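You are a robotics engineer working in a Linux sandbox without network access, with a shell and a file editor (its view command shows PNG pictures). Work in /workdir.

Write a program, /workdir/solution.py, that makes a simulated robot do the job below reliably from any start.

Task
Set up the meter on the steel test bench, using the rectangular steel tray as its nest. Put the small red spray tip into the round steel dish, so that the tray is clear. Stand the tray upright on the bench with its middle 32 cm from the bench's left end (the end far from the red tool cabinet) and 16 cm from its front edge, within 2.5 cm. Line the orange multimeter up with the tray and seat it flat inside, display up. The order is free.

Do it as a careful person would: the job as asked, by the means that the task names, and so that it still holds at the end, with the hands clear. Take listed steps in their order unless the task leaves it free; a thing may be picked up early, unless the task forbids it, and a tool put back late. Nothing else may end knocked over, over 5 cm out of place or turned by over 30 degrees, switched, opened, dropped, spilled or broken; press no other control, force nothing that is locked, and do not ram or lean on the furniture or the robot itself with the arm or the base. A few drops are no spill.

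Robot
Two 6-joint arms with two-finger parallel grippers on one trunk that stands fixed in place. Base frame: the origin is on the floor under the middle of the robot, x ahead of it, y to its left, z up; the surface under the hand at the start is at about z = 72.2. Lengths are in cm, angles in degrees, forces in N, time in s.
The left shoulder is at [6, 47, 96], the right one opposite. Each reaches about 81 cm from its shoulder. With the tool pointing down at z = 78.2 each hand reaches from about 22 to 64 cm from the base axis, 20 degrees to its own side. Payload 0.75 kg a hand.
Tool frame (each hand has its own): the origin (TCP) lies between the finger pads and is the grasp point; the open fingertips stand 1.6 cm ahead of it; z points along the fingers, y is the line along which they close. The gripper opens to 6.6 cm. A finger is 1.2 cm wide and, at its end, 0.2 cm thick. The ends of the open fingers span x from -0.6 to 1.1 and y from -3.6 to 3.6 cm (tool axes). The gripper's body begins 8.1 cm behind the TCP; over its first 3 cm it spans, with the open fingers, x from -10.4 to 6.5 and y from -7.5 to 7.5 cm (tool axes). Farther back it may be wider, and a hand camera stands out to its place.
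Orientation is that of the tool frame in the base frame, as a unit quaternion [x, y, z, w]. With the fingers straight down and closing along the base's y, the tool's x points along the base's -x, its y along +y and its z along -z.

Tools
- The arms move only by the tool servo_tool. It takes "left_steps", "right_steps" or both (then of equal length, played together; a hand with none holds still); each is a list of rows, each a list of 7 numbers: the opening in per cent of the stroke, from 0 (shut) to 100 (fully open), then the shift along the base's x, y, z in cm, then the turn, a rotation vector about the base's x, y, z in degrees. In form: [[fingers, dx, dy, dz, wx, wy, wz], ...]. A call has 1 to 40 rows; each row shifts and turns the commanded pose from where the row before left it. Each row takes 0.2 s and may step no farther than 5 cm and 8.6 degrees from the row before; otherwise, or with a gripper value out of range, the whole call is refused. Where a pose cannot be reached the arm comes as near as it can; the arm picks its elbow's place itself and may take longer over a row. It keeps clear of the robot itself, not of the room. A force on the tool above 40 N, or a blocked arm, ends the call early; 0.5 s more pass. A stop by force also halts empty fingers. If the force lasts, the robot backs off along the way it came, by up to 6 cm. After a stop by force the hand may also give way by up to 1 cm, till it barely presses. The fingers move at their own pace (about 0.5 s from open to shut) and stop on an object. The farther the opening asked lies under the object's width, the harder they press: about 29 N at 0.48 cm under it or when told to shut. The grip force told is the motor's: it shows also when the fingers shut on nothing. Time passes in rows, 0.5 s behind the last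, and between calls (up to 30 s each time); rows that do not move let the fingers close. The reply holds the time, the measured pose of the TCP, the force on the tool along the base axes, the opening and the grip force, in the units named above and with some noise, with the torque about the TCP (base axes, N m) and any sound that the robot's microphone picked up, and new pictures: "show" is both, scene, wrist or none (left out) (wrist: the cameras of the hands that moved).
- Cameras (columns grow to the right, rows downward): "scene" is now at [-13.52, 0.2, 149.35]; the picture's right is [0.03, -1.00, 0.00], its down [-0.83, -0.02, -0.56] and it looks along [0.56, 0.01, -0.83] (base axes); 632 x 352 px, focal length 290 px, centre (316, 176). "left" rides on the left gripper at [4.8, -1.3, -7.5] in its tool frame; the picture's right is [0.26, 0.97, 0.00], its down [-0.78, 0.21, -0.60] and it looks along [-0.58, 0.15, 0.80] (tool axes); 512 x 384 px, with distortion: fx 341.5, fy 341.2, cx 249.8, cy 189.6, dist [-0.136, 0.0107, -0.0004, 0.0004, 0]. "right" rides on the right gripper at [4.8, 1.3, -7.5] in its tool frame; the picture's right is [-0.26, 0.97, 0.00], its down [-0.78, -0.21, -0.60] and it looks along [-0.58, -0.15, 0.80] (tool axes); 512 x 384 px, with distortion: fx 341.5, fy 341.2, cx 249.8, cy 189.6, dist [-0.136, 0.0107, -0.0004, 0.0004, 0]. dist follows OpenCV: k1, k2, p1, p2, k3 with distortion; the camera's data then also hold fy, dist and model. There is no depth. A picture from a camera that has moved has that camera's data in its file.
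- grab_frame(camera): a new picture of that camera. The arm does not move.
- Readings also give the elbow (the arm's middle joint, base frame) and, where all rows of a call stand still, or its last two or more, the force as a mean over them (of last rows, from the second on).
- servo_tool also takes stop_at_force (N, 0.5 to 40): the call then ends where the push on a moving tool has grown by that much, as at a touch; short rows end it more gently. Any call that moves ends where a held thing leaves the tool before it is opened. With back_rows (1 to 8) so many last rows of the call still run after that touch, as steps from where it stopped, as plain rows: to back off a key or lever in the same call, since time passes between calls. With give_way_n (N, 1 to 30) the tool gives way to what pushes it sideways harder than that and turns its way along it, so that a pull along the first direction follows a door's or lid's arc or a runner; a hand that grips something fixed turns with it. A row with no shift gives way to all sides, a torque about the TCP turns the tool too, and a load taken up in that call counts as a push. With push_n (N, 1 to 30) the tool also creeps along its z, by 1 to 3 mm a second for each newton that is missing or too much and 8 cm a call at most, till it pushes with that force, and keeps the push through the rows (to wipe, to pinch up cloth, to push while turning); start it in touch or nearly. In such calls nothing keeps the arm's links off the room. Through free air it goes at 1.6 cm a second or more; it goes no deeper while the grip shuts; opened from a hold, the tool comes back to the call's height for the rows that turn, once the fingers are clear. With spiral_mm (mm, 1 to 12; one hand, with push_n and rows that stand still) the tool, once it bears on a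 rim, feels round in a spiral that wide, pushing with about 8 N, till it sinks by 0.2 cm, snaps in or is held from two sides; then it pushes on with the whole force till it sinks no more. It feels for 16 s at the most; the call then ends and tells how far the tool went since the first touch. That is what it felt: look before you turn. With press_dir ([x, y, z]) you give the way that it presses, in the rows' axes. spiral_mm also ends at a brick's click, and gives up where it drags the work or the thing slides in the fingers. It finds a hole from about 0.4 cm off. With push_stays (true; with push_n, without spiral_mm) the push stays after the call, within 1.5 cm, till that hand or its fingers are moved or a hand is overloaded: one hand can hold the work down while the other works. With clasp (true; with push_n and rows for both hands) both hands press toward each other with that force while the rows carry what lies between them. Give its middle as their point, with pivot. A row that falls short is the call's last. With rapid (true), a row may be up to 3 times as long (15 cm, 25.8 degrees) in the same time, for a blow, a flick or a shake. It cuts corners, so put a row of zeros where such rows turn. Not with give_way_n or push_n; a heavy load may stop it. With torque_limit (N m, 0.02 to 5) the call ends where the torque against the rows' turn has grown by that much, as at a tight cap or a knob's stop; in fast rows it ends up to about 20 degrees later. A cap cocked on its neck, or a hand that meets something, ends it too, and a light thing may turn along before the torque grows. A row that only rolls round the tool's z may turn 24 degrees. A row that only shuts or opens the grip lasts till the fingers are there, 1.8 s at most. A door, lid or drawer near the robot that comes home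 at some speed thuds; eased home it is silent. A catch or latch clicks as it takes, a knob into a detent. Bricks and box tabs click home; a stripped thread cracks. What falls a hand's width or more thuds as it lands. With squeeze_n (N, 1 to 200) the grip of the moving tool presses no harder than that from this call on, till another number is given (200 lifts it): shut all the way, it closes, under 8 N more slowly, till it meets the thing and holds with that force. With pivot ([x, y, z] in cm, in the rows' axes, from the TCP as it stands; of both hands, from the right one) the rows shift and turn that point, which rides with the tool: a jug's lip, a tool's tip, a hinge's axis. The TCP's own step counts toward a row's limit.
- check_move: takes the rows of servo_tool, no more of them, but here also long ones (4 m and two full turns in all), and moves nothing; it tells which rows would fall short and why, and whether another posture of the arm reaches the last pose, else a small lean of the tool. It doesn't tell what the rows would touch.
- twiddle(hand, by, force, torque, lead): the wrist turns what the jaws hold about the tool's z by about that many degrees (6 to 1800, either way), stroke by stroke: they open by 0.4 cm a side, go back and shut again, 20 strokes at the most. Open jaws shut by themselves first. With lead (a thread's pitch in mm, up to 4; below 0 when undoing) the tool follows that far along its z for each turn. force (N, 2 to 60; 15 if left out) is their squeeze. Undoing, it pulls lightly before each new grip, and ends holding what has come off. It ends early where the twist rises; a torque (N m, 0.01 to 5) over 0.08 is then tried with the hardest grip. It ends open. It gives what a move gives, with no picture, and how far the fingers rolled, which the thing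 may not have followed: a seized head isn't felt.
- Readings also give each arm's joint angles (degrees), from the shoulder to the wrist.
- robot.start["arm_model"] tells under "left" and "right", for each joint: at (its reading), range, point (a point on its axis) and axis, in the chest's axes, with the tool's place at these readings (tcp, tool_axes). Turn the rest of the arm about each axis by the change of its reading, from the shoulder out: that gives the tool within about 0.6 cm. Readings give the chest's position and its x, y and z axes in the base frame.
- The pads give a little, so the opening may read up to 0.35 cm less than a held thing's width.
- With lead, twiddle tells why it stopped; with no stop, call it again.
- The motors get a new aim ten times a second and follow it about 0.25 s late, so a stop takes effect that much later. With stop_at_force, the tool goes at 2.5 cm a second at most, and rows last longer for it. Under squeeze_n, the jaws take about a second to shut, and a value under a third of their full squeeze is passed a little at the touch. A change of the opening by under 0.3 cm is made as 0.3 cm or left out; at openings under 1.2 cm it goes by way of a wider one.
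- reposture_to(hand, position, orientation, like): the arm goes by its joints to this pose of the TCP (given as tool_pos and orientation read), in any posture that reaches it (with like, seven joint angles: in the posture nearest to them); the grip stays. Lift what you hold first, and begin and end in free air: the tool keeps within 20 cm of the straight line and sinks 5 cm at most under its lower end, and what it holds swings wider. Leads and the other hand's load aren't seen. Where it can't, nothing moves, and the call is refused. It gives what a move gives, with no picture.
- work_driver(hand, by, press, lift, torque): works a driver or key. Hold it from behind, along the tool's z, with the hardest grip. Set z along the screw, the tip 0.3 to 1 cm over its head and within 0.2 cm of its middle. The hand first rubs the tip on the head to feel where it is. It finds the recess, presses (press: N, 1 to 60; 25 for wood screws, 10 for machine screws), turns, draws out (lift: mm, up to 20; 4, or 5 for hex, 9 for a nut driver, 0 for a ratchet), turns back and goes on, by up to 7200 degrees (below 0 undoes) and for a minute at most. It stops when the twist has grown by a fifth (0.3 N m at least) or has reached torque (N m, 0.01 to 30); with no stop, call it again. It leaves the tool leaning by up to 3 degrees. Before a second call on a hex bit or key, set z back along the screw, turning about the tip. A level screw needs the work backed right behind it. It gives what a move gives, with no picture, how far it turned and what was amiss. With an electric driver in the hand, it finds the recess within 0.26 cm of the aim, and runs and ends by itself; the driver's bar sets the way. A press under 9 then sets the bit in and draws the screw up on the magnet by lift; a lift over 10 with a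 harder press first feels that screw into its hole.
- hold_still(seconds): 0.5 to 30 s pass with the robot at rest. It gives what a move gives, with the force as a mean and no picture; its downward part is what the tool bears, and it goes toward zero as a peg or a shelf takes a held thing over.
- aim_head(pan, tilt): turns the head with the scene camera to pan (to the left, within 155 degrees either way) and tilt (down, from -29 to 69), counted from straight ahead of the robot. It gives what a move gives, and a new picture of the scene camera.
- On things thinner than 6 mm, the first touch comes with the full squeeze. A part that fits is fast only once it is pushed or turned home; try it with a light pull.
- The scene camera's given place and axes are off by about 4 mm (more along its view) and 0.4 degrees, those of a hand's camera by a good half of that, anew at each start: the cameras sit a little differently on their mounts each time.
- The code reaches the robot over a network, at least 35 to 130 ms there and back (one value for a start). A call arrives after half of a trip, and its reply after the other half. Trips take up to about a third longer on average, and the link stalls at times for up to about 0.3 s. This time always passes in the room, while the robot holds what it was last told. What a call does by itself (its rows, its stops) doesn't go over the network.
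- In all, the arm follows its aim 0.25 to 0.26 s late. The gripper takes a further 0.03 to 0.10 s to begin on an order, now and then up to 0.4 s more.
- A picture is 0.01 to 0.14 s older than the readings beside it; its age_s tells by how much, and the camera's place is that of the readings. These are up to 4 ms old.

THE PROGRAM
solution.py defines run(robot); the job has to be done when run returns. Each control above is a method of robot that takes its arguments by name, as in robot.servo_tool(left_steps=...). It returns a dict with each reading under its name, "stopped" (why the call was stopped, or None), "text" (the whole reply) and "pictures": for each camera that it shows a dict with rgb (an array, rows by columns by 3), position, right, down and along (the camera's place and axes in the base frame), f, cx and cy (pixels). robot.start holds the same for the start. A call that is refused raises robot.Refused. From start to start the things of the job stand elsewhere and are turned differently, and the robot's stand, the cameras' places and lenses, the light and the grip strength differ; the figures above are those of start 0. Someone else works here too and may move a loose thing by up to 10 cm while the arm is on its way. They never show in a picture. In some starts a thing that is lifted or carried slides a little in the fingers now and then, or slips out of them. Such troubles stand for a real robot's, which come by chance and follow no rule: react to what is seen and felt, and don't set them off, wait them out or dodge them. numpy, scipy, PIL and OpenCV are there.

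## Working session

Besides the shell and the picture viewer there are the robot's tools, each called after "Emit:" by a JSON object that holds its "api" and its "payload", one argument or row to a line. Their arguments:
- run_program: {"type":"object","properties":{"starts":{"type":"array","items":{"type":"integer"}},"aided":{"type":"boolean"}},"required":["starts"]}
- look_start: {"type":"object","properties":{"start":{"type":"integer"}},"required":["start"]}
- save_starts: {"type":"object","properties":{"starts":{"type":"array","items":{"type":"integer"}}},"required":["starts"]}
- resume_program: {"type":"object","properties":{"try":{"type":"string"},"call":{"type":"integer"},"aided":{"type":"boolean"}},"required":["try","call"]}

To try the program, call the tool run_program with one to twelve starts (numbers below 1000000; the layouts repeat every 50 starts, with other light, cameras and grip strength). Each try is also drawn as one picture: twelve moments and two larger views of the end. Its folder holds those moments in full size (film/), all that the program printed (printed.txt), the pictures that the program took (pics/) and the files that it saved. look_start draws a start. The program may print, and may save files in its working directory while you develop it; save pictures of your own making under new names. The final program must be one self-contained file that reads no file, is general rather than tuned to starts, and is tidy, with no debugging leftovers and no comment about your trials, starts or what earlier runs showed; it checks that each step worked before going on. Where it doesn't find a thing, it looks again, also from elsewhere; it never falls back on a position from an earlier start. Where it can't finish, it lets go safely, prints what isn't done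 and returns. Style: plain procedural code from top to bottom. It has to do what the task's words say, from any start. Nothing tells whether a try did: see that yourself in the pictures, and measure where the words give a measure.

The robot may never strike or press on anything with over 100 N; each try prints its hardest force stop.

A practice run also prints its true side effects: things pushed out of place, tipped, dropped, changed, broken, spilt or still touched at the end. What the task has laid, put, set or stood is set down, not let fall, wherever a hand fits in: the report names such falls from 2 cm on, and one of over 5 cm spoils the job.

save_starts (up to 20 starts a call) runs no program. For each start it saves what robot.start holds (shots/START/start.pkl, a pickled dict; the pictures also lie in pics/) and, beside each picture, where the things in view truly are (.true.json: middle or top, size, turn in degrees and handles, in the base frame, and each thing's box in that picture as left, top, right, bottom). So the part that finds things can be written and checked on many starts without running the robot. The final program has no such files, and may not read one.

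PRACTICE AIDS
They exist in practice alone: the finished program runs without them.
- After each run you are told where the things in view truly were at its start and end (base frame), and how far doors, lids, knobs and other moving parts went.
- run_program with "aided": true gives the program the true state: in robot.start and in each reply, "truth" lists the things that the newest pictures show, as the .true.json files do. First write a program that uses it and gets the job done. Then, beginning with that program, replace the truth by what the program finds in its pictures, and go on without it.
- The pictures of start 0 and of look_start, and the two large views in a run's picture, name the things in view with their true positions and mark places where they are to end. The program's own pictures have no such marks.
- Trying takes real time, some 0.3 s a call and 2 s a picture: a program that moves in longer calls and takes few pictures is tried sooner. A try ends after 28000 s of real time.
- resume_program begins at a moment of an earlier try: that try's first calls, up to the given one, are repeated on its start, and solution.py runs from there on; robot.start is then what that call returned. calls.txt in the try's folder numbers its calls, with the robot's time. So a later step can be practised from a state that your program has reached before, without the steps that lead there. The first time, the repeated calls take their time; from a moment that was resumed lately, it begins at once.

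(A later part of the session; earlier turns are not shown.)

```bash
cd /workdir; ls; wc -l src/*.py; cat src/d_job.py
```

```text
dev
pics
runs
shots
solution.py
src
src_v0
src_v1
src_v2
src_v3
src_v4
src_v5
start0
viz
  416 src/a_see.py
  274 src/b_arm.py
  246 src/c_plan.py
  484 src/d_job.py
 1420 total


# ---------------------------------------------------------------- looking

PARKED = {"left": (np.array([30.0, 44, 105]), aim(0, 0)), "right": (np.array([28.0, -40, 107]), aim(0, 0))}
HEAD_VIEWS = ((0, 56), (14, 62), (-16, 62), (0, 46))
SQUEEZE, METER_WEIGHT = 11.0, 4.4
MOST_STEPS, MOST_FAILURES = 20, 5


def park(job):
    away = {hand: PARKED[hand] for hand in HANDS if norm(job[hand]["p"] - PARKED[hand][0]) > 3}
    for hand in away:
        job[hand]["grip"] = 100.0
    return not away or travel(job, away)


def look_at(job, hands, xy, height):
    for hand in hands:
        job[hand]["grip"] = 100.0
    return travel(job, {hand: plan_view(job, hand, at_height(xy[:2], height), len(hands) > 1)[1] for hand in hands}, "wrist")


def nearer_hand(job, xy):
    return min(HANDS, key=lambda hand: plan_view(job, hand, at_height(xy[:2], 0))[0])


def on_tray(job):
    """Whether any part of the meter lies over the tray."""
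    points = place(outline(METER[0], -METER[1], METER[1], 0, 1.0, 1.5)[0], job["meter"])
    return job["tray"] is not None and beyond(points, job["tray"], TRAY).min() < -1.0


def seated(job):
    meter, tray = job["meter"], job["tray"]
    corners = place(outline(METER[0], -METER[1], METER[1], 0, 1.0, 1.5)[0], meter)
    return beyond(corners, tray, TRAY).max() < 0.5 and corners[:, 2].max() < BENCH_Z + TRAY_FLOOR + 1.6


def tip_in_dish(job):
    return job["tip"] is not None and norm(job["tip"] - job["dish"][:2]) < DISH[0] - 0.5


def tray_off(job):
    return norm(job["tray"][:2] - job["goal"][:2])


def still_there(job, hands, name, planned, enough=any):
    """Whether these hands' newest pictures show a thing where it was when the step was planned."""
    return enough([observe(job, hand, name) for hand in hands]) and norm(job[name][:2] - planned[:2]) < 2


def scene_shows_meter(job):
    """Whether the newest scene picture shows the meter where it is thought to lie."""
    fit = fit_meter(scene_picture(job), job["meter"], FLAT * [2, 2, 1, 8, 1, 1])
    print("   scene_shows_meter", fit["pose"] - job["meter"], fit["view"], fit["found"])  # DEV
    return fit["view"] > 0.3 and fit["found"] > 0.75 and norm(fit["pose"][:2] - job["meter"][:2]) < 1.5


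def see_tip(job, hand, near):
    """Notes where a hand's newest picture shows the tip round about a point. False if it shows none."""
    tip = find_tip(without(hand_picture(job, hand), job["meter"], METER), norm(GRID - near[:2], axis=-1) < 15)
    job["tip"] = job["tip"] if tip is None else tip
    return tip is not None


def see_meter(job, hands):
    """Notes the meter's pose, with its height and tilt, from these hands' newest pictures. False if they do not show it."""
    pics = [hand_picture(job, hand) for hand in hands]
    fits = [fit_meter(pic, job["meter"], np.array([1, 1, 1, 4, 8, 8.0])) for pic in pics]
    for fit in fits: print("   see_meter", fit["pose"], fit["view"], fit["found"], np.sqrt(np.diag(fit["doubt"])))  # DEV
    fits = [fit for fit in fits if fit["view"] > 0.2 and fit["found"] > 0.65]
    if fits:
        weights = [np.linalg.inv(fit["doubt"] + np.diag(np.square([0.15, 0.15, 0.15, 0.7, 0.7, 0.7]))) for fit in fits]
        job["meter"] = np.linalg.solve(sum(weights), sum(weight @ fit["pose"] for weight, fit in zip(weights, fits)))
    return bool(fits)


def read_scene(job):
    """Notes all that the newest scene picture shows, and gives the names of what it does not."""
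    pic = scene_picture(job)
    bench = job["bench"] = job["bench"] or find_bench(pic)
    if bench is None:
        return ["bench"]
    goal = np.array([bench["back"] - BENCH_DEPTH + FROM_FRONT, bench["left"] - FROM_LEFT]) @ axes_of(bench["turn"])
    job["goal"] = flat_pose(goal, bench["turn"] + 90)
    meter = find_meter(pic, bench)
    if meter is None:
        return ["meter"]
    note(job, "meter", meter)
    pic = without(pic, meter, METER)
    tip = find_tip(pic, on_bench(bench, GRID, 7))
    if tip is not None:
        job["tip"], pic = tip, without(pic, flat_pose(tip), TIP)
    (dish, dish_score), (job["likely tray"], tray_score) = find_vessels(pic, bench)
    if dish_score > SURE:
        job["dish"] = dish
    if tray_score > SURE:
        note(job, "tray", job["likely tray"])
    for name, size in (("meter", METER), ("tray", TRAY), ("dish", DISH)):
        pic = pic if job[name] is None else without(pic, job[name], size, 1.2)
    job["clutter"] = clutter_heights(pic if tip is None else without(pic, flat_pose(tip), TIP, 1), bench)
    return [name for name, seen in (("dish", dish_score > SURE), ("tip", tip is not None), ("tray", tray_score > SURE)) if not seen]


def survey(job):
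    """Finds all things anew with the hands out of the way. Gives the names of those that could not be found."""
    park(job)
    missing = None
    for pan, tilt in HEAD_VIEWS:
        take(job, job["robot"].aim_head(pan=pan, tilt=tilt))
        unseen = read_scene(job)
        missing = unseen if missing in (None, ["bench"], ["meter"]) else [name for name in missing if name in unseen]
        if missing in (["bench"], ["meter"]) or "dish" in missing:
            continue
        if tip_in_dish(job) and "tip" in missing:
            missing.remove("tip")
        if on_tray(job) or "tray" in missing:
            missing = [name for name in missing if name != "tray"] + ([] if inspect_tray(job) else ["tray"])
        if missing == ["tip"] and search_tip(job):
            missing = []
        park(job)
        if not missing:
            break
    return missing


def inspect_tray(job):
    """Looks closely for the tray wherever it may stand, and at how the meter lies in it."""
    for guess in (job["tray"], job["likely tray"], job["meter"]):
        if guess is not None:
            note(job, "tray", raised(guess, 0))
            look_at(job, ["left"], guess, 3)
            if observe(job, "left", "tray"):
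                return not on_tray(job) or see_meter(job, ["left"])
    job["tray"] = None
    return False


def search_tip(job):
    """Looks for the tip with the hands' cameras: where it was last, and round the dish, the tray and the meter."""
    for xy in (job["tip"], job["dish"], job["tray"], job["meter"]):
        if xy is not None:
            hand = nearer_hand(job, xy)
            look_at(job, [hand], xy, 0)
            if see_tip(job, hand, xy):
                return True
            park(job)
    return False


# ---------------------------------------------------------------- one hand: the tray and the tip

def withdraw(job, hand, width, show="none"):
    """Opens a hand and draws it back along its fingers."""
    arm = job[hand]
    set_grip(job, hand, width)
    return move(job, {hand: [(arm["p"] - 6 * arm["R"][:, 2], arm["R"])]}, step=2, show=show)


def move_tray(job, target):
    """Carries the tray to a pose by one of its walls, just clear of the bench."""
    grip = plan_tray(job, aligned(job["tray"], target))
    if grip is None:
        return False
    hand, grip = grip
    planned = job["tray"].copy()
    if not (look_at(job, [hand], planned, 2) and still_there(job, [hand], "tray", planned)
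            and travel(job, {hand: wall_pose(job["tray"], *grip, 4)}, "wrist") and still_there(job, [hand], "tray", planned)):
        return False
    start, end = job["tray"], aligned(job["tray"], target)
    job[hand]["grip"] = 100 * 4 / OPENING
    done = (move(job, {hand: [wall_pose(start, *grip, 3), wall_pose(start, *grip)]}, step=0.8)
            and set_grip(job, hand, 0)
            and move(job, {hand: [wall_pose(raised(pose, SLIDE), *grip) for pose in (start, end)]}, step=1.2)
            and move(job, {hand: [wall_pose(end, *grip)]}, step=0.4))
    print("   tray width", job[hand]["width"])  # DEV
    withdraw(job, hand, 3.5)
    return done


def tip_spot(job):
    inside = beyond(job["tip"], job["tray"], TRAY) < 0
    return at_height(job["tip"], TRAY_FLOOR if inside else 0)


def pick_tip(job):
    """Pinches the tip by its disc and lifts it. Gives the hand that holds it and its pinch, or None."""
    plan = plan_tip(job, tip_spot(job))
    if plan is None:
        return None
    hand, width, (planned, toward, lean) = plan
    if not look_at(job, [hand], planned, 1):
        return None
    observe(job, hand, "tray")
    job[hand]["grip"] = 100 * width / OPENING
    for back in (6, 3):
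        if not see_tip(job, hand, planned) or norm(job["tip"] - planned[:2]) > 2:
            return None
        pose = pinch_pose(tip_spot(job), toward, lean, back)
        if not (travel(job, {hand: pose}, "wrist") if back > 4 else move(job, {hand: [pose]}, step=1.5, show="wrist")):
            return None
    if (see_tip(job, hand, planned) and norm(job["tip"] - planned[:2]) < 2
            and move(job, {hand: [pinch_pose(tip_spot(job), toward, lean, back) for back in (2, 0)]}, step=0.8)
            and set_grip(job, hand, 0) and holds_tip(job, hand)
            and move(job, {hand: [pinch_pose(at_height(job["tip"], 4.6), toward, lean)]}, step=1.2)
            and holds_tip(job, hand)):
        return hand, (tip_spot(job), toward, lean)
    withdraw(job, hand, 4)
    return None


def holds_tip(job, hand):
    print("   tip width", job[hand]["width"])  # DEV
    return 0.6 < job[hand]["width"] < 3.4


def see_dish(job):
    """Notes where the newest scene picture shows the dish, unless the arm hides it."""
    pic = without(without(scene_picture(job), job["meter"], METER), job["tray"], TRAY)
    dish, score = find_dish(pic, job["bench"])
    print("   see_dish", dish[:2], score)  # DEV
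    if score > SURE and norm(dish[:2] - job["dish"][:2]) < 12:
        job["dish"] = dish


def move_tip(job):
    """Takes the tip to the dish, just above the rims, and sets it down there; failing that, puts it back."""
    held = pick_tip(job)
    if held is None:
        return False
    hand, pinch = held
    for short, height in ((11, 4.5), (10.5, 5.2), (0, 5.2), (0, 5.2)):
        spot, toward, lean = plan_drop(job, hand, pinch[2])[1]
        height = height if beyond(np.linspace(pinch[0], spot, 20), job["meter"], METER).min() > 4 else 7
        above = at_height(spot[:2] - short * unit(spot[:2] - pinch[0][:2]), height)
        done = move(job, {hand: [pinch_pose(above, toward, lean)]}, step=2, show="scene") and holds_tip(job, hand)
        if done:
            see_dish(job)
        if not done or norm(above[:2] - job["dish"][:2]) < 3.2:
            break
    if done:
        move(job, {hand: [pinch_pose(spot, toward, lean)]}, step=0.7)
    elif holds_tip(job, hand):
        move(job, {hand: [pinch_pose(at_height(pinch[0][:2], height), *pinch[1:]), pinch_pose(*pinch)]}, step=1.2)
    job["tip"] = None
    withdraw(job, hand, 4, "wrist")
    return see_tip(job, hand, job[hand]["p"]) and tip_in_dish(job)


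def push_meter(job, plan):
    """Slides and turns the meter on the bench with the shut fingers of one hand."""
    hand, tool, planned = plan["hand"], plan["tool"], job["meter"].copy()

    def way():
        return [(point - plan["edge"], tool) for point in push_path(job["meter"], plan["push"][None])[1][:, 0]]

    print("   push", plan["hand"], plan["push"], plan["cost"], plan["end"])  # DEV
    if not (look_at(job, [hand], planned, 3) and still_there(job, [hand], "meter", planned)):
        return False
    if not (travel(job, {hand: (way()[0][0] + 6 * UP, tool)}, "both")
            and (still_there(job, [hand], "meter", planned) or scene_shows_meter(job))):
        return False
    done = set_grip(job, hand, 0) and move(job, {hand: way()[:1]}, step=1.2) and move(job, {hand: way()[1:]}, step=0.8, learn=0)
    if not done:
        job["failed"].append((hand, plan["from"]))
    back = job[hand]["p"] + 1.2 * heading((plan["end"] if done else planned)[3] + plan["push"][0])
    move(job, {hand: [(back, tool), (back + 6 * UP, tool)]}, step=1.5)
    return done


# ---------------------------------------------------------------- both hands: the meter

def between_fingertips(job):
    """The pose of the line from the left lower fingertip to the right one, and its length."""
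    left, right = (job[hand]["p"] + job[hand]["R"] @ FINGERTIP[hand] for hand in HANDS)
    return np.r_[(left + right) / 2, bearing(right - left), 0, 0], norm(right - left)


def levelled(pose):
    """The pose that the meter takes if it swings level about its clasped middle."""
    return np.r_[place(CLASP_HEIGHT * UP[None], pose)[0] - CLASP_HEIGHT * UP, pose[3], 0, 0]


def mark_hold(job, hold):
    """Notes how the meter lies between the fingertips. False if that is no safe hold."""
    line, hold["width"] = between_fingertips(job)
    hold["offset"] = line - levelled(job["meter"])
    print("   hold", hold["offset"], "width %.2f" % hold["width"], job["meter"], dev_truth(job))  # DEV
    return norm(hold["offset"][:3] - UP * CLASP_HEIGHT) < 1.8 and abs(hold["width"] - 2 * METER[0]) < 1.4


def squeeze(job):
    """Has both hands press toward each other from where they now are."""
    inward = heading(between_fingertips(job)[0][3])
    for hand in HANDS:
        job[hand].update(slack=np.zeros(6), bias=np.zeros(6), push=SIDE[hand] * inward * SQUEEZE)
    return play(job, {hand: [lead(job[hand], job[hand]["q"])] for hand in HANDS}, "none", 1)


def clasp(job, hold):
    """Brings both lower fingertips against the meter, looking again on the way. False if it is not between them.
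    Hands that point away from the robot touch with their fingertips' near corners, so they are set farther out."""
    planned, toe = job["meter"].copy(), (hold["left"] - hold["right"] + 180) / 2
    shift = job["balance"] + [np.interp(toe, [-2, 5], [0, 0.35]), 0, 0, 0, 0, 0]

    def poses(gaps, lift):
        return {hand: clasp_pose(job["meter"] + shift, hand, hold[hand], gap, lift) for hand, gap in zip(HANDS, gaps)}

    def go(gaps, lift, **options):
        return move(job, {hand: [pose] for hand, pose in poses(gaps, lift).items()}, **options)

    for hand in HANDS:
        job[hand]["touch"] = FINGERTIP[hand]
    return (look_at(job, HANDS, planned, 3) and still_there(job, HANDS, "meter", planned, all)
            and travel(job, poses((3, 3), 6), "wrist") and still_there(job, HANDS, "meter", planned)
            and go((1.5, 1.5), 1.5, step=2, show="wrist") and still_there(job, HANDS, "meter", planned)
            and go((0.7, 0.9), 0.2, step=1) and go((0.15, 0.6), 0, step=0.4)
            and move(job, {"right": [poses((0, -0.3), 0)["right"]]}, step=0.4, learn=0)
            and squeeze(job) and squeeze(job) and mark_hold(job, hold))


def carry(job, hold, end, look=False):
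    """Takes the clasped meter to a pose in short moves, keeping up the squeeze till it is about to land.
    In a lift a stretched arm goes first, so that the other does not bear down on it. False if it does not get there."""
    start = levelled(job["meter"])
    count = int(max(norm(end[:3] - start[:3]) / 4.6, abs(end[3] - start[3]) / 12)) + 1
    for k, pose in enumerate(np.linspace(start, end, count + 1)[1:]):
        line, ways = pose + hold["offset"], {}
        for hand in HANDS:
            arm, inward, tool = job[hand], SIDE[hand] * heading(line[3]), aim(hold[hand], CLASP_LEAN, -90 * SIDE[hand])
            arm["push"] = inward * SQUEEZE + UP * METER_WEIGHT / 2
            if pose[2] < BENCH_Z + 1:
                arm.update(push=inward * 0.6 * SQUEEZE, slack=np.zeros(6))
            ways[hand] = [(line[:3] - inward * hold["width"] / 2 - tool @ FINGERTIP[hand], tool)]
            if k == 0 and end[2] > start[2] + 1.5:
                stretch = norm(arm["p"] - HAND * tool[:, 2] - arm["points"][1])
                ways[hand].insert(0, (arm["p"] + UP * np.interp(stretch, [42, 47], [0, 1]), arm["R"]))
        moved = move(job, ways, step=0.7, learn=0.4, show="wrist" if look and k == count - 1 else "none")
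        line, width = between_fingertips(job)
        job["meter"] = pose + wrap(line - hold["offset"] - pose)
        print("   carry", job["meter"] - pose, "width %.2f" % width, dev_truth(job))  # DEV
        hold.update(lost=bool(job["reply"]["stopped"]) or abs(width - hold["width"]) > 0.7, width=width)
        if hold["lost"] or not moved:
            return False
    return not look or see_meter(job, HANDS) and mark_hold(job, hold)


def unclasp(job):
    """Eases the squeeze and takes both hands out and up."""
    outward = -heading(between_fingertips(job)[0][3])
    for hand in HANDS:
        job[hand]["push"], job[hand]["bias"] = np.zeros(3), np.zeros(6)
    for out, up, step in ((0.7, 0.3, 0.5), (2.5, 6, 1.8)):
        move(job, {hand: [(job[hand]["p"] + SIDE[hand] * out * outward + up * UP, job[hand]["R"])] for hand in HANDS},
             step=step, learn=0)


def swing(pose):
    """That part of the meter's tilt which is about the line between the fingertips."""
    axis = axes_of(pose[3])[0]
    return axis * (pose[4:] @ axis)


def downhill(tilt):
    return unit(tilt[::-1] * [1, -1])


def lift_meter(job, hold):
    """Lifts the clasped meter above the tray's rim. False if it fails to, or if one end hangs low enough to
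    catch the rim; the next clasp is then made nearer to that end."""
    if not carry(job, hold, raised(job["meter"], OVER_RIM), look=True):
        return False
    if norm(swing(job["meter"])) < 4:
        return True
    job["balance"][:2] += 0.3 * downhill(swing(job["meter"]))
    return False


def line_up(job, hold):
    """Brings the held meter over the tray, by what the hands' cameras show of both. False if the tray is not there."""
    for _ in range(4):
        if not (carry(job, hold, raised(aligned(job["meter"], job["tray"]), OVER_RIM), look=True)
                and any([observe(job, hand, "tray", 0.06) for hand in HANDS])
                and see_meter(job, HANDS) and mark_hold(job, hold)):
            return False
        miss = levelled(job["meter"]) - aligned(job["meter"], job["tray"])
        across, along = axes_of(job["tray"][3]) @ miss[:2]
        print("   line_up %.2f %.2f" % (across, along), miss)  # DEV
        if abs(across) < 0.55 and abs(along) < 0.3 and abs(miss[3]) < 3:
            break
    return True


def lower_in(job, hold):
    """Lowers the held meter into the tray. If an end or a side catches on the rim, draws it off that wall."""
    target, axes, hanging = aligned(job["meter"], job["tray"]), axes_of(job["meter"][3]), swing(job["meter"])
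    for _ in range(3):
        if not carry(job, hold, raised(target, HALFWAY), look=True):
            break
        tilts = axes @ (job["meter"][4:] - hanging)
        edges = job["meter"][2] - BENCH_Z + METER[[1, 0]] * np.radians(np.abs(tilts))
        caught = (np.abs(tilts) > 4.5) & (edges > TRAY[2] - np.array([0.8, 0.2]))
        print("   lower_in tilt", tilts, edges, caught)  # DEV
        if not caught.any():
            break
        target[:2] += 0.6 * downhill((tilts * caught) @ axes)
    return not hold["lost"] and carry(job, hold, raised(target, TRAY_FLOOR + 0.2))


def set_down(job, hold, pose):
    """Carries the held meter on to a free place on the bench and lowers it there."""
    way = [raised(job["meter"], OVER_RIM), raised(pose, OVER_RIM)] * int(on_tray(job)) + [raised(pose, HALFWAY), raised(pose, 0.2)]
    return all(carry(job, hold, step) for step in way)


def carry_meter(job, into_tray):
    """Takes the meter between both hands into the tray, or out of it. If the tray is gone, it is put back."""
    end = job["tray"] if into_tray else staging_place(job)
    effort, towards = plan_carry(job, job["meter"][None], end, room(job, meter=None, tip=None))
    hold = {hand: towards[hand][0] for hand in HANDS}
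    print("   carry_meter", effort, hold)  # DEV
    if effort[0] > 2:
        return False
    done = clasp(job, hold)
    if done:
        home = aligned(job["meter"], staging_place(job)) if on_tray(job) else job["meter"].copy()
        if lift_meter(job, hold) and into_tray and line_up(job, hold):
            done = lower_in(job, hold)
        else:
            done = not hold["lost"] and set_down(job, hold, home) and not into_tray
    unclasp(job)
    return done


# ---------------------------------------------------------------- the job

def undone(job):
    checks = {"the tip is not in the dish": tip_in_dish(job), "the tray is not in its place": tray_off(job) < 1.8,
              "the meter is not seated in the tray": seated(job)}
    return [text for text, good in checks.items() if not good]


def next_step(job):
    """Does what is next to do, by how things now stand."""
    if not tip_in_dish(job) and beyond(job["tip"], job["tray"], TRAY) > 0:
        return move_tip(job)
    if on_tray(job):
        return carry_meter(job, into_tray=tip_in_dish(job) and tray_off(job) < 1.8)
    target = staging_place(job)
    now, best = seat_effort(job, np.array([job["meter"], target]))
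    print("   effort %.2f %.2f" % (now, best), target)  # DEV
    push = plan_push(job, target) if now > best + 0.2 else None
    if push is not None:
        return push_meter(job, push)
    if tray_off(job) > 0.9 or abs(wrap(job["tray"][3] - job["goal"][3], 180)) > 8:
        return move_tray(job, job["goal"])
    if not tip_in_dish(job):
        return move_tip(job)
    return carry_meter(job, into_tray=True)


def dev_truth(job):  # DEV
    return " ".join("%s(%.1f %.1f %.1f %d %d)" % (t["name"].split()[-1][-5:], *t["centre"], t["yaw"], t["tilt"]) for t in job["reply"].get("truth", []) if t["name"] in ("orange multimeter", "steel drip tray", "red spray tip"))  # DEV


def run(robot):
    import contextlib  # DEV
    with open("dev.txt", "w") as f, contextlib.redirect_stdout(f):  # DEV
        try: work(robot)  # DEV
        finally: pickle.dump(LOG, open("log.pkl", "wb"))  # DEV
    print("".join(l.replace("== done ", "")[0] for l in open("dev.txt") if l.startswith(("== done", "Stop"))), open("dev.txt").readlines()[-1])  # DEV
def work(robot):  # DEV
    job, failures = new_job(robot), 0
    for step in range(MOST_STEPS + 1):
        missing = survey(job)
        print("== t", job["reply"]["time"], missing, *["%s %s" % (k, None if job[k] is None else job[k].round(1).tolist()) for k in ("goal", "meter", "tray", "dish", "tip")], dev_truth(job))  # DEV
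        left = ["the %s was not found" % name for name in missing] or undone(job)
        if missing or not left or step == MOST_STEPS or failures == MOST_FAILURES:
            break
        failures = 0 if next_step(job) else failures + 1
        print("== done", not failures)  # DEV
    park(job)
    print("Not done: " + "; ".join(left) if left else "Done.")
```

```bash
cd /workdir; cat src/b_arm.py
```

```text
# ---------------------------------------------------------------- the arms

HANDS = ("left", "right")
JOINTS = [0, 1, 3, 4, 5, 6]
SAG = np.array([0.0, 0.027, 0.009, 0.035, 0.023, 0.0])          # degrees for each cm of lever
FRICTION = np.array([0.14, 0.43, 0.26, 0.03, 0.15, 0.13])       # degrees, without load
STIFFNESS = np.array([230.0, 240.0, 510.0, 90.0, 200.0, 50.0])  # N cm for each degree
# What an arm's readings may be off by: its joints, its camera's place and axes, and a shift against the head camera.
OFFSETS = np.r_[1.0, 0.7, 0.7, 2.2, 2.2, 2.5, [0.2] * 3, [0.35] * 3, [0.7] * 3]
SLOTS = {"left": slice(0, 15), "right": slice(15, 30), "meter": slice(30, 33), "tray": slice(33, 36)}
OPENING = 6.6


def aim(toward, lean, roll=0.0):
    """Tool axes with the fingers leaning from straight down toward a heading."""
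    n, lean = heading(toward), np.radians(lean)
    z = n * np.sin(lean) - UP * np.cos(lean)
    x = -n * np.cos(lean) - UP * np.sin(lean)
    return np.c_[x, np.cross(z, x), z] @ spin(UP * np.radians(roll))


def new_job(robot):
    """All that is known: the arms, the things, and one Kalman filter over their errors."""
    start = robot.start
    job = {"robot": robot, "doubt": np.diag(np.r_[OFFSETS, OFFSETS, np.ones(6)] ** 2), "failed": [], "balance": np.zeros(6)}
    job.update(dict.fromkeys(("bench", "goal", "meter", "tray", "likely tray", "dish", "tip")))
    chest, axes = np.array(start["chest position"]), np.array(start["chest axes"])
    for hand in HANDS:
        model = start["arm_model"][hand]
        job[hand] = {"at": np.radians(model["at"])[JOINTS], "range": np.radians(model["range"])[JOINTS],
                     "points": chest + np.array(model["point"])[JOINTS] @ axes,
                     "axes": unit(np.array(model["axis"])[JOINTS] @ axes),
                     "tcp": chest + np.array(model["tcp"]) @ axes,
                     "tool": Rot.from_matrix((np.array(model["tool_axes"]) @ axes).T).as_matrix(),
                     "error": np.zeros(15), "touch": np.zeros(3), "grip": 100.0}
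    take(job, start)
    for hand in HANDS:
        relax(job[hand])
    return job


def forward(arm, q):
    """Tool place, tool axes, Jacobian and joint places at these joint angles."""
    turn, shift, axes, points = np.eye(3), np.zeros(3), [], []
    for axis, point, angle in zip(arm["axes"], arm["points"], q - arm["at"]):
        axes.append(turn @ axis)
        points.append(turn @ point + shift)
        step = spin(axes[-1] * angle)
        turn, shift = step @ turn, step @ (shift - points[-1]) + points[-1]
    p, axes, points = turn @ arm["tcp"] + shift, np.array(axes), np.array(points)
    return p, turn @ arm["tool"], np.vstack([np.cross(axes, p - points).T, axes.T]), points


def inverse(arm, p, tool, q):
    """Joint angles near q for a pose."""
    scale = np.r_[1, 1, 1, 20, 20, 20]
    for _ in range(40):
        at, axes, jac, _ = forward(arm, q)
        miss = np.r_[p - at, spin_of(tool @ axes.T)] * scale
        if norm(miss) < 0.005:
            break
        jac = jac * scale[:, None]
        step = np.linalg.solve(jac.T @ jac + 0.5 * np.eye(6), jac.T @ miss)
        q = np.clip(q + step * min(1, 0.3 / np.abs(step).max()), *arm["range"].T)
    return q


def error_map(arm, q):
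    """How an arm's offsets shift and turn its camera about the tool point (cm, degrees)."""
    _, tool, jac, _ = forward(arm, q)
    m = np.zeros((6, 15))
    m[:, :6] = jac * np.r_[[np.pi / 180] * 3, 1, 1, 1][:, None]
    m[:3, 6:9], m[3:, 9:12], m[:3, 12:] = tool, tool, np.eye(3)
    return m


def tool_error(arm, q):
    e = error_map(arm, q) @ (arm["error"] * np.r_[[1] * 6, [0] * 6, [1] * 3])
    return e[:3], spin(np.radians(e[3:]))


def lead(arm, q):
    """The pose to command so that the soft joints come to rest at q and press with the arm's push."""
    p, tool, jac, points = forward(arm, q)
    sag = SAG * jac[2]
    load = np.cross(jac[3:].T, p + tool @ arm["touch"] - points) @ arm["push"] / STIFFNESS
    friction = FRICTION + 0.45 * np.abs(sag + 0.5 * load)
    return forward(arm, q + np.radians(sag + load + arm["slack"] * friction + arm["bias"]))[:2]


def relax(arm):
    """The arm's command is now the one that holds it where it is."""
    arm["slack"], arm["bias"], arm["push"] = np.zeros(6), np.zeros(6), np.zeros(3)
    arm["command"] = lead(arm, arm["q"])


def take(job, reply):
    """Notes a reply's readings, corrected by what is known of each arm's offsets."""
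    fresh = reply is not job.get("reply")  # DEV
    job["reply"] = reply
    for hand in HANDS:
        arm = job[hand]
        arm["read"] = np.array(reply[hand + "_tool_pos"]), Rot.from_quat(reply[hand + "_orientation"]).as_matrix()
        arm["q"] = inverse(arm, *arm["read"], np.radians(reply[hand + "_joint angles"])[JOINTS])
        shift, turn = tool_error(arm, arm["q"])
        arm["p"], arm["R"] = arm["read"][0] + shift, turn @ arm["read"][1]
        arm["width"] = reply[hand + "_gripper_width"]
    if fresh: LOG.append(dict(reply=reply, job=copy.deepcopy({k: v for k, v in job.items() if k not in ("robot", "reply", "clutter")})))  # DEV


def between(a, b, t):
    return a[0] + t * (b[0] - a[0]), spin(t * spin_of(b[1] @ a[1].T)) @ a[1]


def row_count(a, b, step, turn):
    return int(max(1, np.ceil(norm(b[0] - a[0]) / step), np.ceil(np.degrees(norm(spin_of(b[1] @ a[1].T))) / turn)))


def play(job, commands, show, rest):
    """Sends a list of commanded poses for each hand. False if the robot stopped short."""
    rows = {hand: [] for hand in commands}
    for poses in zip(*commands.values()):
        n = max(row_count(job[hand]["command"], pose, 4.8, 8.4) for hand, pose in zip(commands, poses))
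        for hand, pose in zip(commands, poses):
            p, tool = job[hand]["command"]
            row = np.r_[pose[0] - p, np.degrees(spin_of(pose[1] @ tool.T))] / n
            rows[hand] += [[job[hand]["grip"], *row.tolist()]] * n
            job[hand]["command"] = pose
    for hand in rows:
        rows[hand] += [[job[hand]["grip"], 0, 0, 0, 0, 0, 0]] * rest
    total = max(map(len, rows.values()))
    for first in range(0, total, 40):
        steps = {hand + "_steps": part[first:first + 40] for hand, part in rows.items()}
        try:
            take(job, job["robot"].servo_tool(show=show if first + 40 >= total else "none", **steps))
            trouble = job["reply"]["stopped"]
        except job["robot"].Refused as refusal:
            trouble = str(refusal)
        if trouble:
            print("Stopped:", trouble)
            for hand in commands:
                relax(job[hand])
            return False
    return True


def move(job, ways, step=3.5, show="none", rest=1, learn=0.6):
    """Takes each hand through its list of poses, and learns from what it then misses the last one by."""
    legs = {hand: list(zip([(job[hand]["p"], job[hand]["R"])] + way, way)) for hand, way in ways.items()}
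    counts = np.max([[row_count(a, b, step, min(6.5, 3 * step)) for a, b in way] for way in legs.values()], axis=0)
    commands, aims = {hand: [] for hand in ways}, {}
    for hand in ways:
        arm, q = job[hand], job[hand]["q"]
        for (a, b), n in zip(legs[hand], counts):
            for k in range(n):
                before, (p, tool) = q, between(a, b, (k + 1) / n)
                for _ in range(2):
                    shift, turn = tool_error(arm, q)
                    q = inverse(arm, p - shift, turn.T @ tool, q)
                arm["slack"] = np.clip(arm["slack"] + np.degrees(q - before) / 0.1, -1, 1)
                commands[hand].append(lead(arm, q))
        aims[hand] = q
    if not play(job, commands, show, rest):
        return False
    for hand in ways:
        miss = np.degrees(aims[hand] - job[hand]["q"]) * [0, 1, 1, 0, 1, 0]
        job[hand]["bias"] = np.clip(job[hand]["bias"] + learn * miss, -1.5, 1.5)
        job[hand]["miss"] = ways[hand][-1][0] - job[hand]["p"]  # DEV
    print("   #%d" % (len(LOG) - 1), *["%s %s %s F%d" % (h[0], job[h]["miss"], np.degrees(job[h]["q"][3:]).round(), norm(job["reply"][h + "_force"])) for h in ways])  # DEV
    return all(norm(way[-1][0] - job[hand]["p"]) < 2.5 for hand, way in ways.items())


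def set_grip(job, hand, width):
    job[hand]["grip"] = 100 * width / OPENING
    return play(job, {hand: []}, "none", 4)


def travel(job, poses, show="none"):
    """Takes hands to these poses by a way that lies above everything on the bench."""
    def raised(p, tool):
        return np.r_[p[:2], max(p[2], BENCH_Z + 18)], tool

    return move(job, {hand: [raised(job[hand]["p"], job[hand]["R"]), raised(*pose), pose] for hand, pose in poses.items()},
                step=4.2, show=show, rest=2, learn=0.3)


def hand_balls(width):
    """Balls [x, y, z, radius] in tool axes that cover a hand."""
    finger = [[0.2, 0.1, 1.2, 0.6], [0.3, 0.3, 0, 0.9], [0.5, 0.6, -1.7, 1.3], [0.7, 0.8, -3.8, 1.9], [0.5, 1.2, -6.5, 2.2]]
    body = [[0, y, -9.8, 2.4] for y in (-5.3, -2, 2, 5.3)]
    body += [[4.6, 0, -8.3, 1.9], [-4, 0, -13, 2.2], [-8, 0, -11.5, 3.0], [0, 0, -14, 3.5], [0, 0, -19, 3.5]]
    return np.array([[x, side * (width / 2 + y), z, r] for side in (-1, 1) for x, y, z, r in finger] + body)


def mask_balls(pic, points, radii):
    depth = (points - pic["position"]) @ pic["along"]
    for centre, radius, far in zip(np.round(project(pic, points)).astype(int), radii, depth):
        if far > 3:
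            cv2.circle(pic["free"], centre.tolist(), int(radius * pic["f"] / far + 0.5), 0, -1)


def scene_picture(job):
    """The newest scene picture, with 1 in "free" where the robot does not hide the bench."""
    pic = job["reply"]["pictures"]["scene"]
    pic = dict(pic, free=np.ones(pic["rgb"].shape[:2], np.float32))
    for arm in (job[hand] for hand in HANDS):
        balls, joints = hand_balls(arm["width"]), forward(arm, arm["q"])[3]
        mask_balls(pic, arm["p"] + balls[:, :3] @ arm["R"].T, balls[:, 3] + 0.4)
        mask_balls(pic, np.linspace(joints[[1, 2]], joints[[2, 4]], 10).reshape(-1, 3), [4.5] * 20)
    platform = np.array([[x, y, PLATFORM[2]] for x in (PLATFORM[0] + 0.8, -15) for y in (-60, 60)])
    cv2.fillConvexPoly(pic["free"], cv2.convexHull(project(pic, platform).astype(np.int32)), 0)
    return pic


def hand_picture(job, hand):
    """A hand's newest picture, its place corrected by the arm's offsets, with 0 in "free" where hands are."""
    arm, other, pic = job[hand], job[HANDS[hand == "left"]], job["reply"]["pictures"][hand]
    tcp, tool = arm["read"]
    free = np.ones(pic["rgb"].shape[:2], np.float32)
    finger = np.linspace([[-0.55, 0, 2.0], [1.0, 0, 1.9], [1.0, 0.4, 1.9], [-0.55, 0.4, 2.0]],
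                         [[-2.3, 0, -5.5], [4.0, 0, -5.5], [4.0, 3.3, -5.5], [-2.3, 3.3, -5.5]], 9).reshape(-1, 3)
    for side in (-1, 1):
        points = tcp + (finger + [0, arm["width"] / 2 - 0.12, 0]) * [1, side, 1] @ tool.T
        cv2.fillConvexPoly(free, cv2.convexHull(project(pic, points).astype(np.int32)), 0)
    e = error_map(arm, arm["q"]) @ arm["error"]
    turn = spin(np.radians(e[3:]))
    pic = dict(pic, free=free, position=tcp + e[:3] + turn @ (pic["position"] - tcp), pivot=tcp + e[:3],
               **{name: turn @ pic[name] for name in ("right", "down", "along")})
    balls = hand_balls(other["width"])
    mask_balls(pic, other["p"] + balls[:, :3] @ other["R"].T, balls[:, 3] + 0.3)
    return pic


def note(job, name, pose):
    """Takes a thing's pose from the head camera, unless that only confirms what is known more exactly."""
    known, slot = job[name], SLOTS[name]
    if name == "tray" and known is not None and norm(pose[:2] - known[:2]) < 0.6 and abs(wrap(pose[3] - known[3], 180)) < 4:
        job["doubt"][slot, slot] += np.diag([0.02, 0.02, 0.3])
        return
    job[name] = pose
    job["doubt"][slot], job["doubt"][:, slot] = 0, 0
    job["doubt"][slot, slot] = np.diag([0.1, 0.1, 0.6] if name == "meter" else [0.25, 0.15, 2.5])


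def observe(job, hand, name, least_view=0.2):
    """Refines a thing's pose and an arm's offsets by that hand's picture. False if it does not show it there."""
    arm, known, pic = job[hand], job[name].copy(), hand_picture(job, hand)
    known[:3] = pic["pivot"] + (known[:3] - pic["pivot"]) @ spin(np.radians([*known[4:], 0]))
    if name == "tray":
        pic = without(pic, job["meter"], METER)
    effect = np.zeros((6, 6))
    effect[:3, :3], effect[:3, 5] = np.eye(3), np.radians(np.cross(UP, known[:3] - pic["pivot"]))
    effect[[3, 4, 5], [5, 3, 4]] = 1
    m = np.zeros((6, 36))
    m[:, SLOTS[hand]], m[[0, 1, 3], SLOTS[name]] = -effect @ error_map(arm, arm["q"]), np.eye(3)
    job["doubt"][SLOTS[hand], SLOTS[hand]] += np.diag((0.08 * OFFSETS) ** 2)
    expected = m @ job["doubt"] @ m.T + np.diag(np.square([0.08, 0.08, 0.08, 0.3, 0.25, 0.25]))
    spread = 1.2 * np.sqrt(np.diag(expected)) + [0.3, 0.3, 0.2, 1, 0.7, 0.7]
    fit = fit_meter(pic, known, spread, pic["pivot"]) if name == "meter" else fit_vessel(pic, TRAY, known, spread, pic["pivot"])
    miss, weight = fit["pose"] - known, np.linalg.inv(expected + fit["doubt"])
    print("   observe", hand, name, miss, "view %.2f found %.2f chi %.1f" % (fit["view"], fit["found"], miss @ weight @ miss), np.sqrt(np.diag(fit["doubt"])))  # DEV
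    if fit["view"] < least_view or fit["found"] < 0.7 or miss @ weight @ miss > 45:
        return False
    gain = job["doubt"] @ m.T @ weight
    job["doubt"] = job["doubt"] - gain @ m @ job["doubt"]
    for key, slot in SLOTS.items():
        if key in HANDS:
            job[key]["error"] += (gain @ miss)[slot]
        elif job[key] is not None:
            job[key][[0, 1, 3]] += (gain @ miss)[slot]
    take(job, job["reply"])
    return True
```

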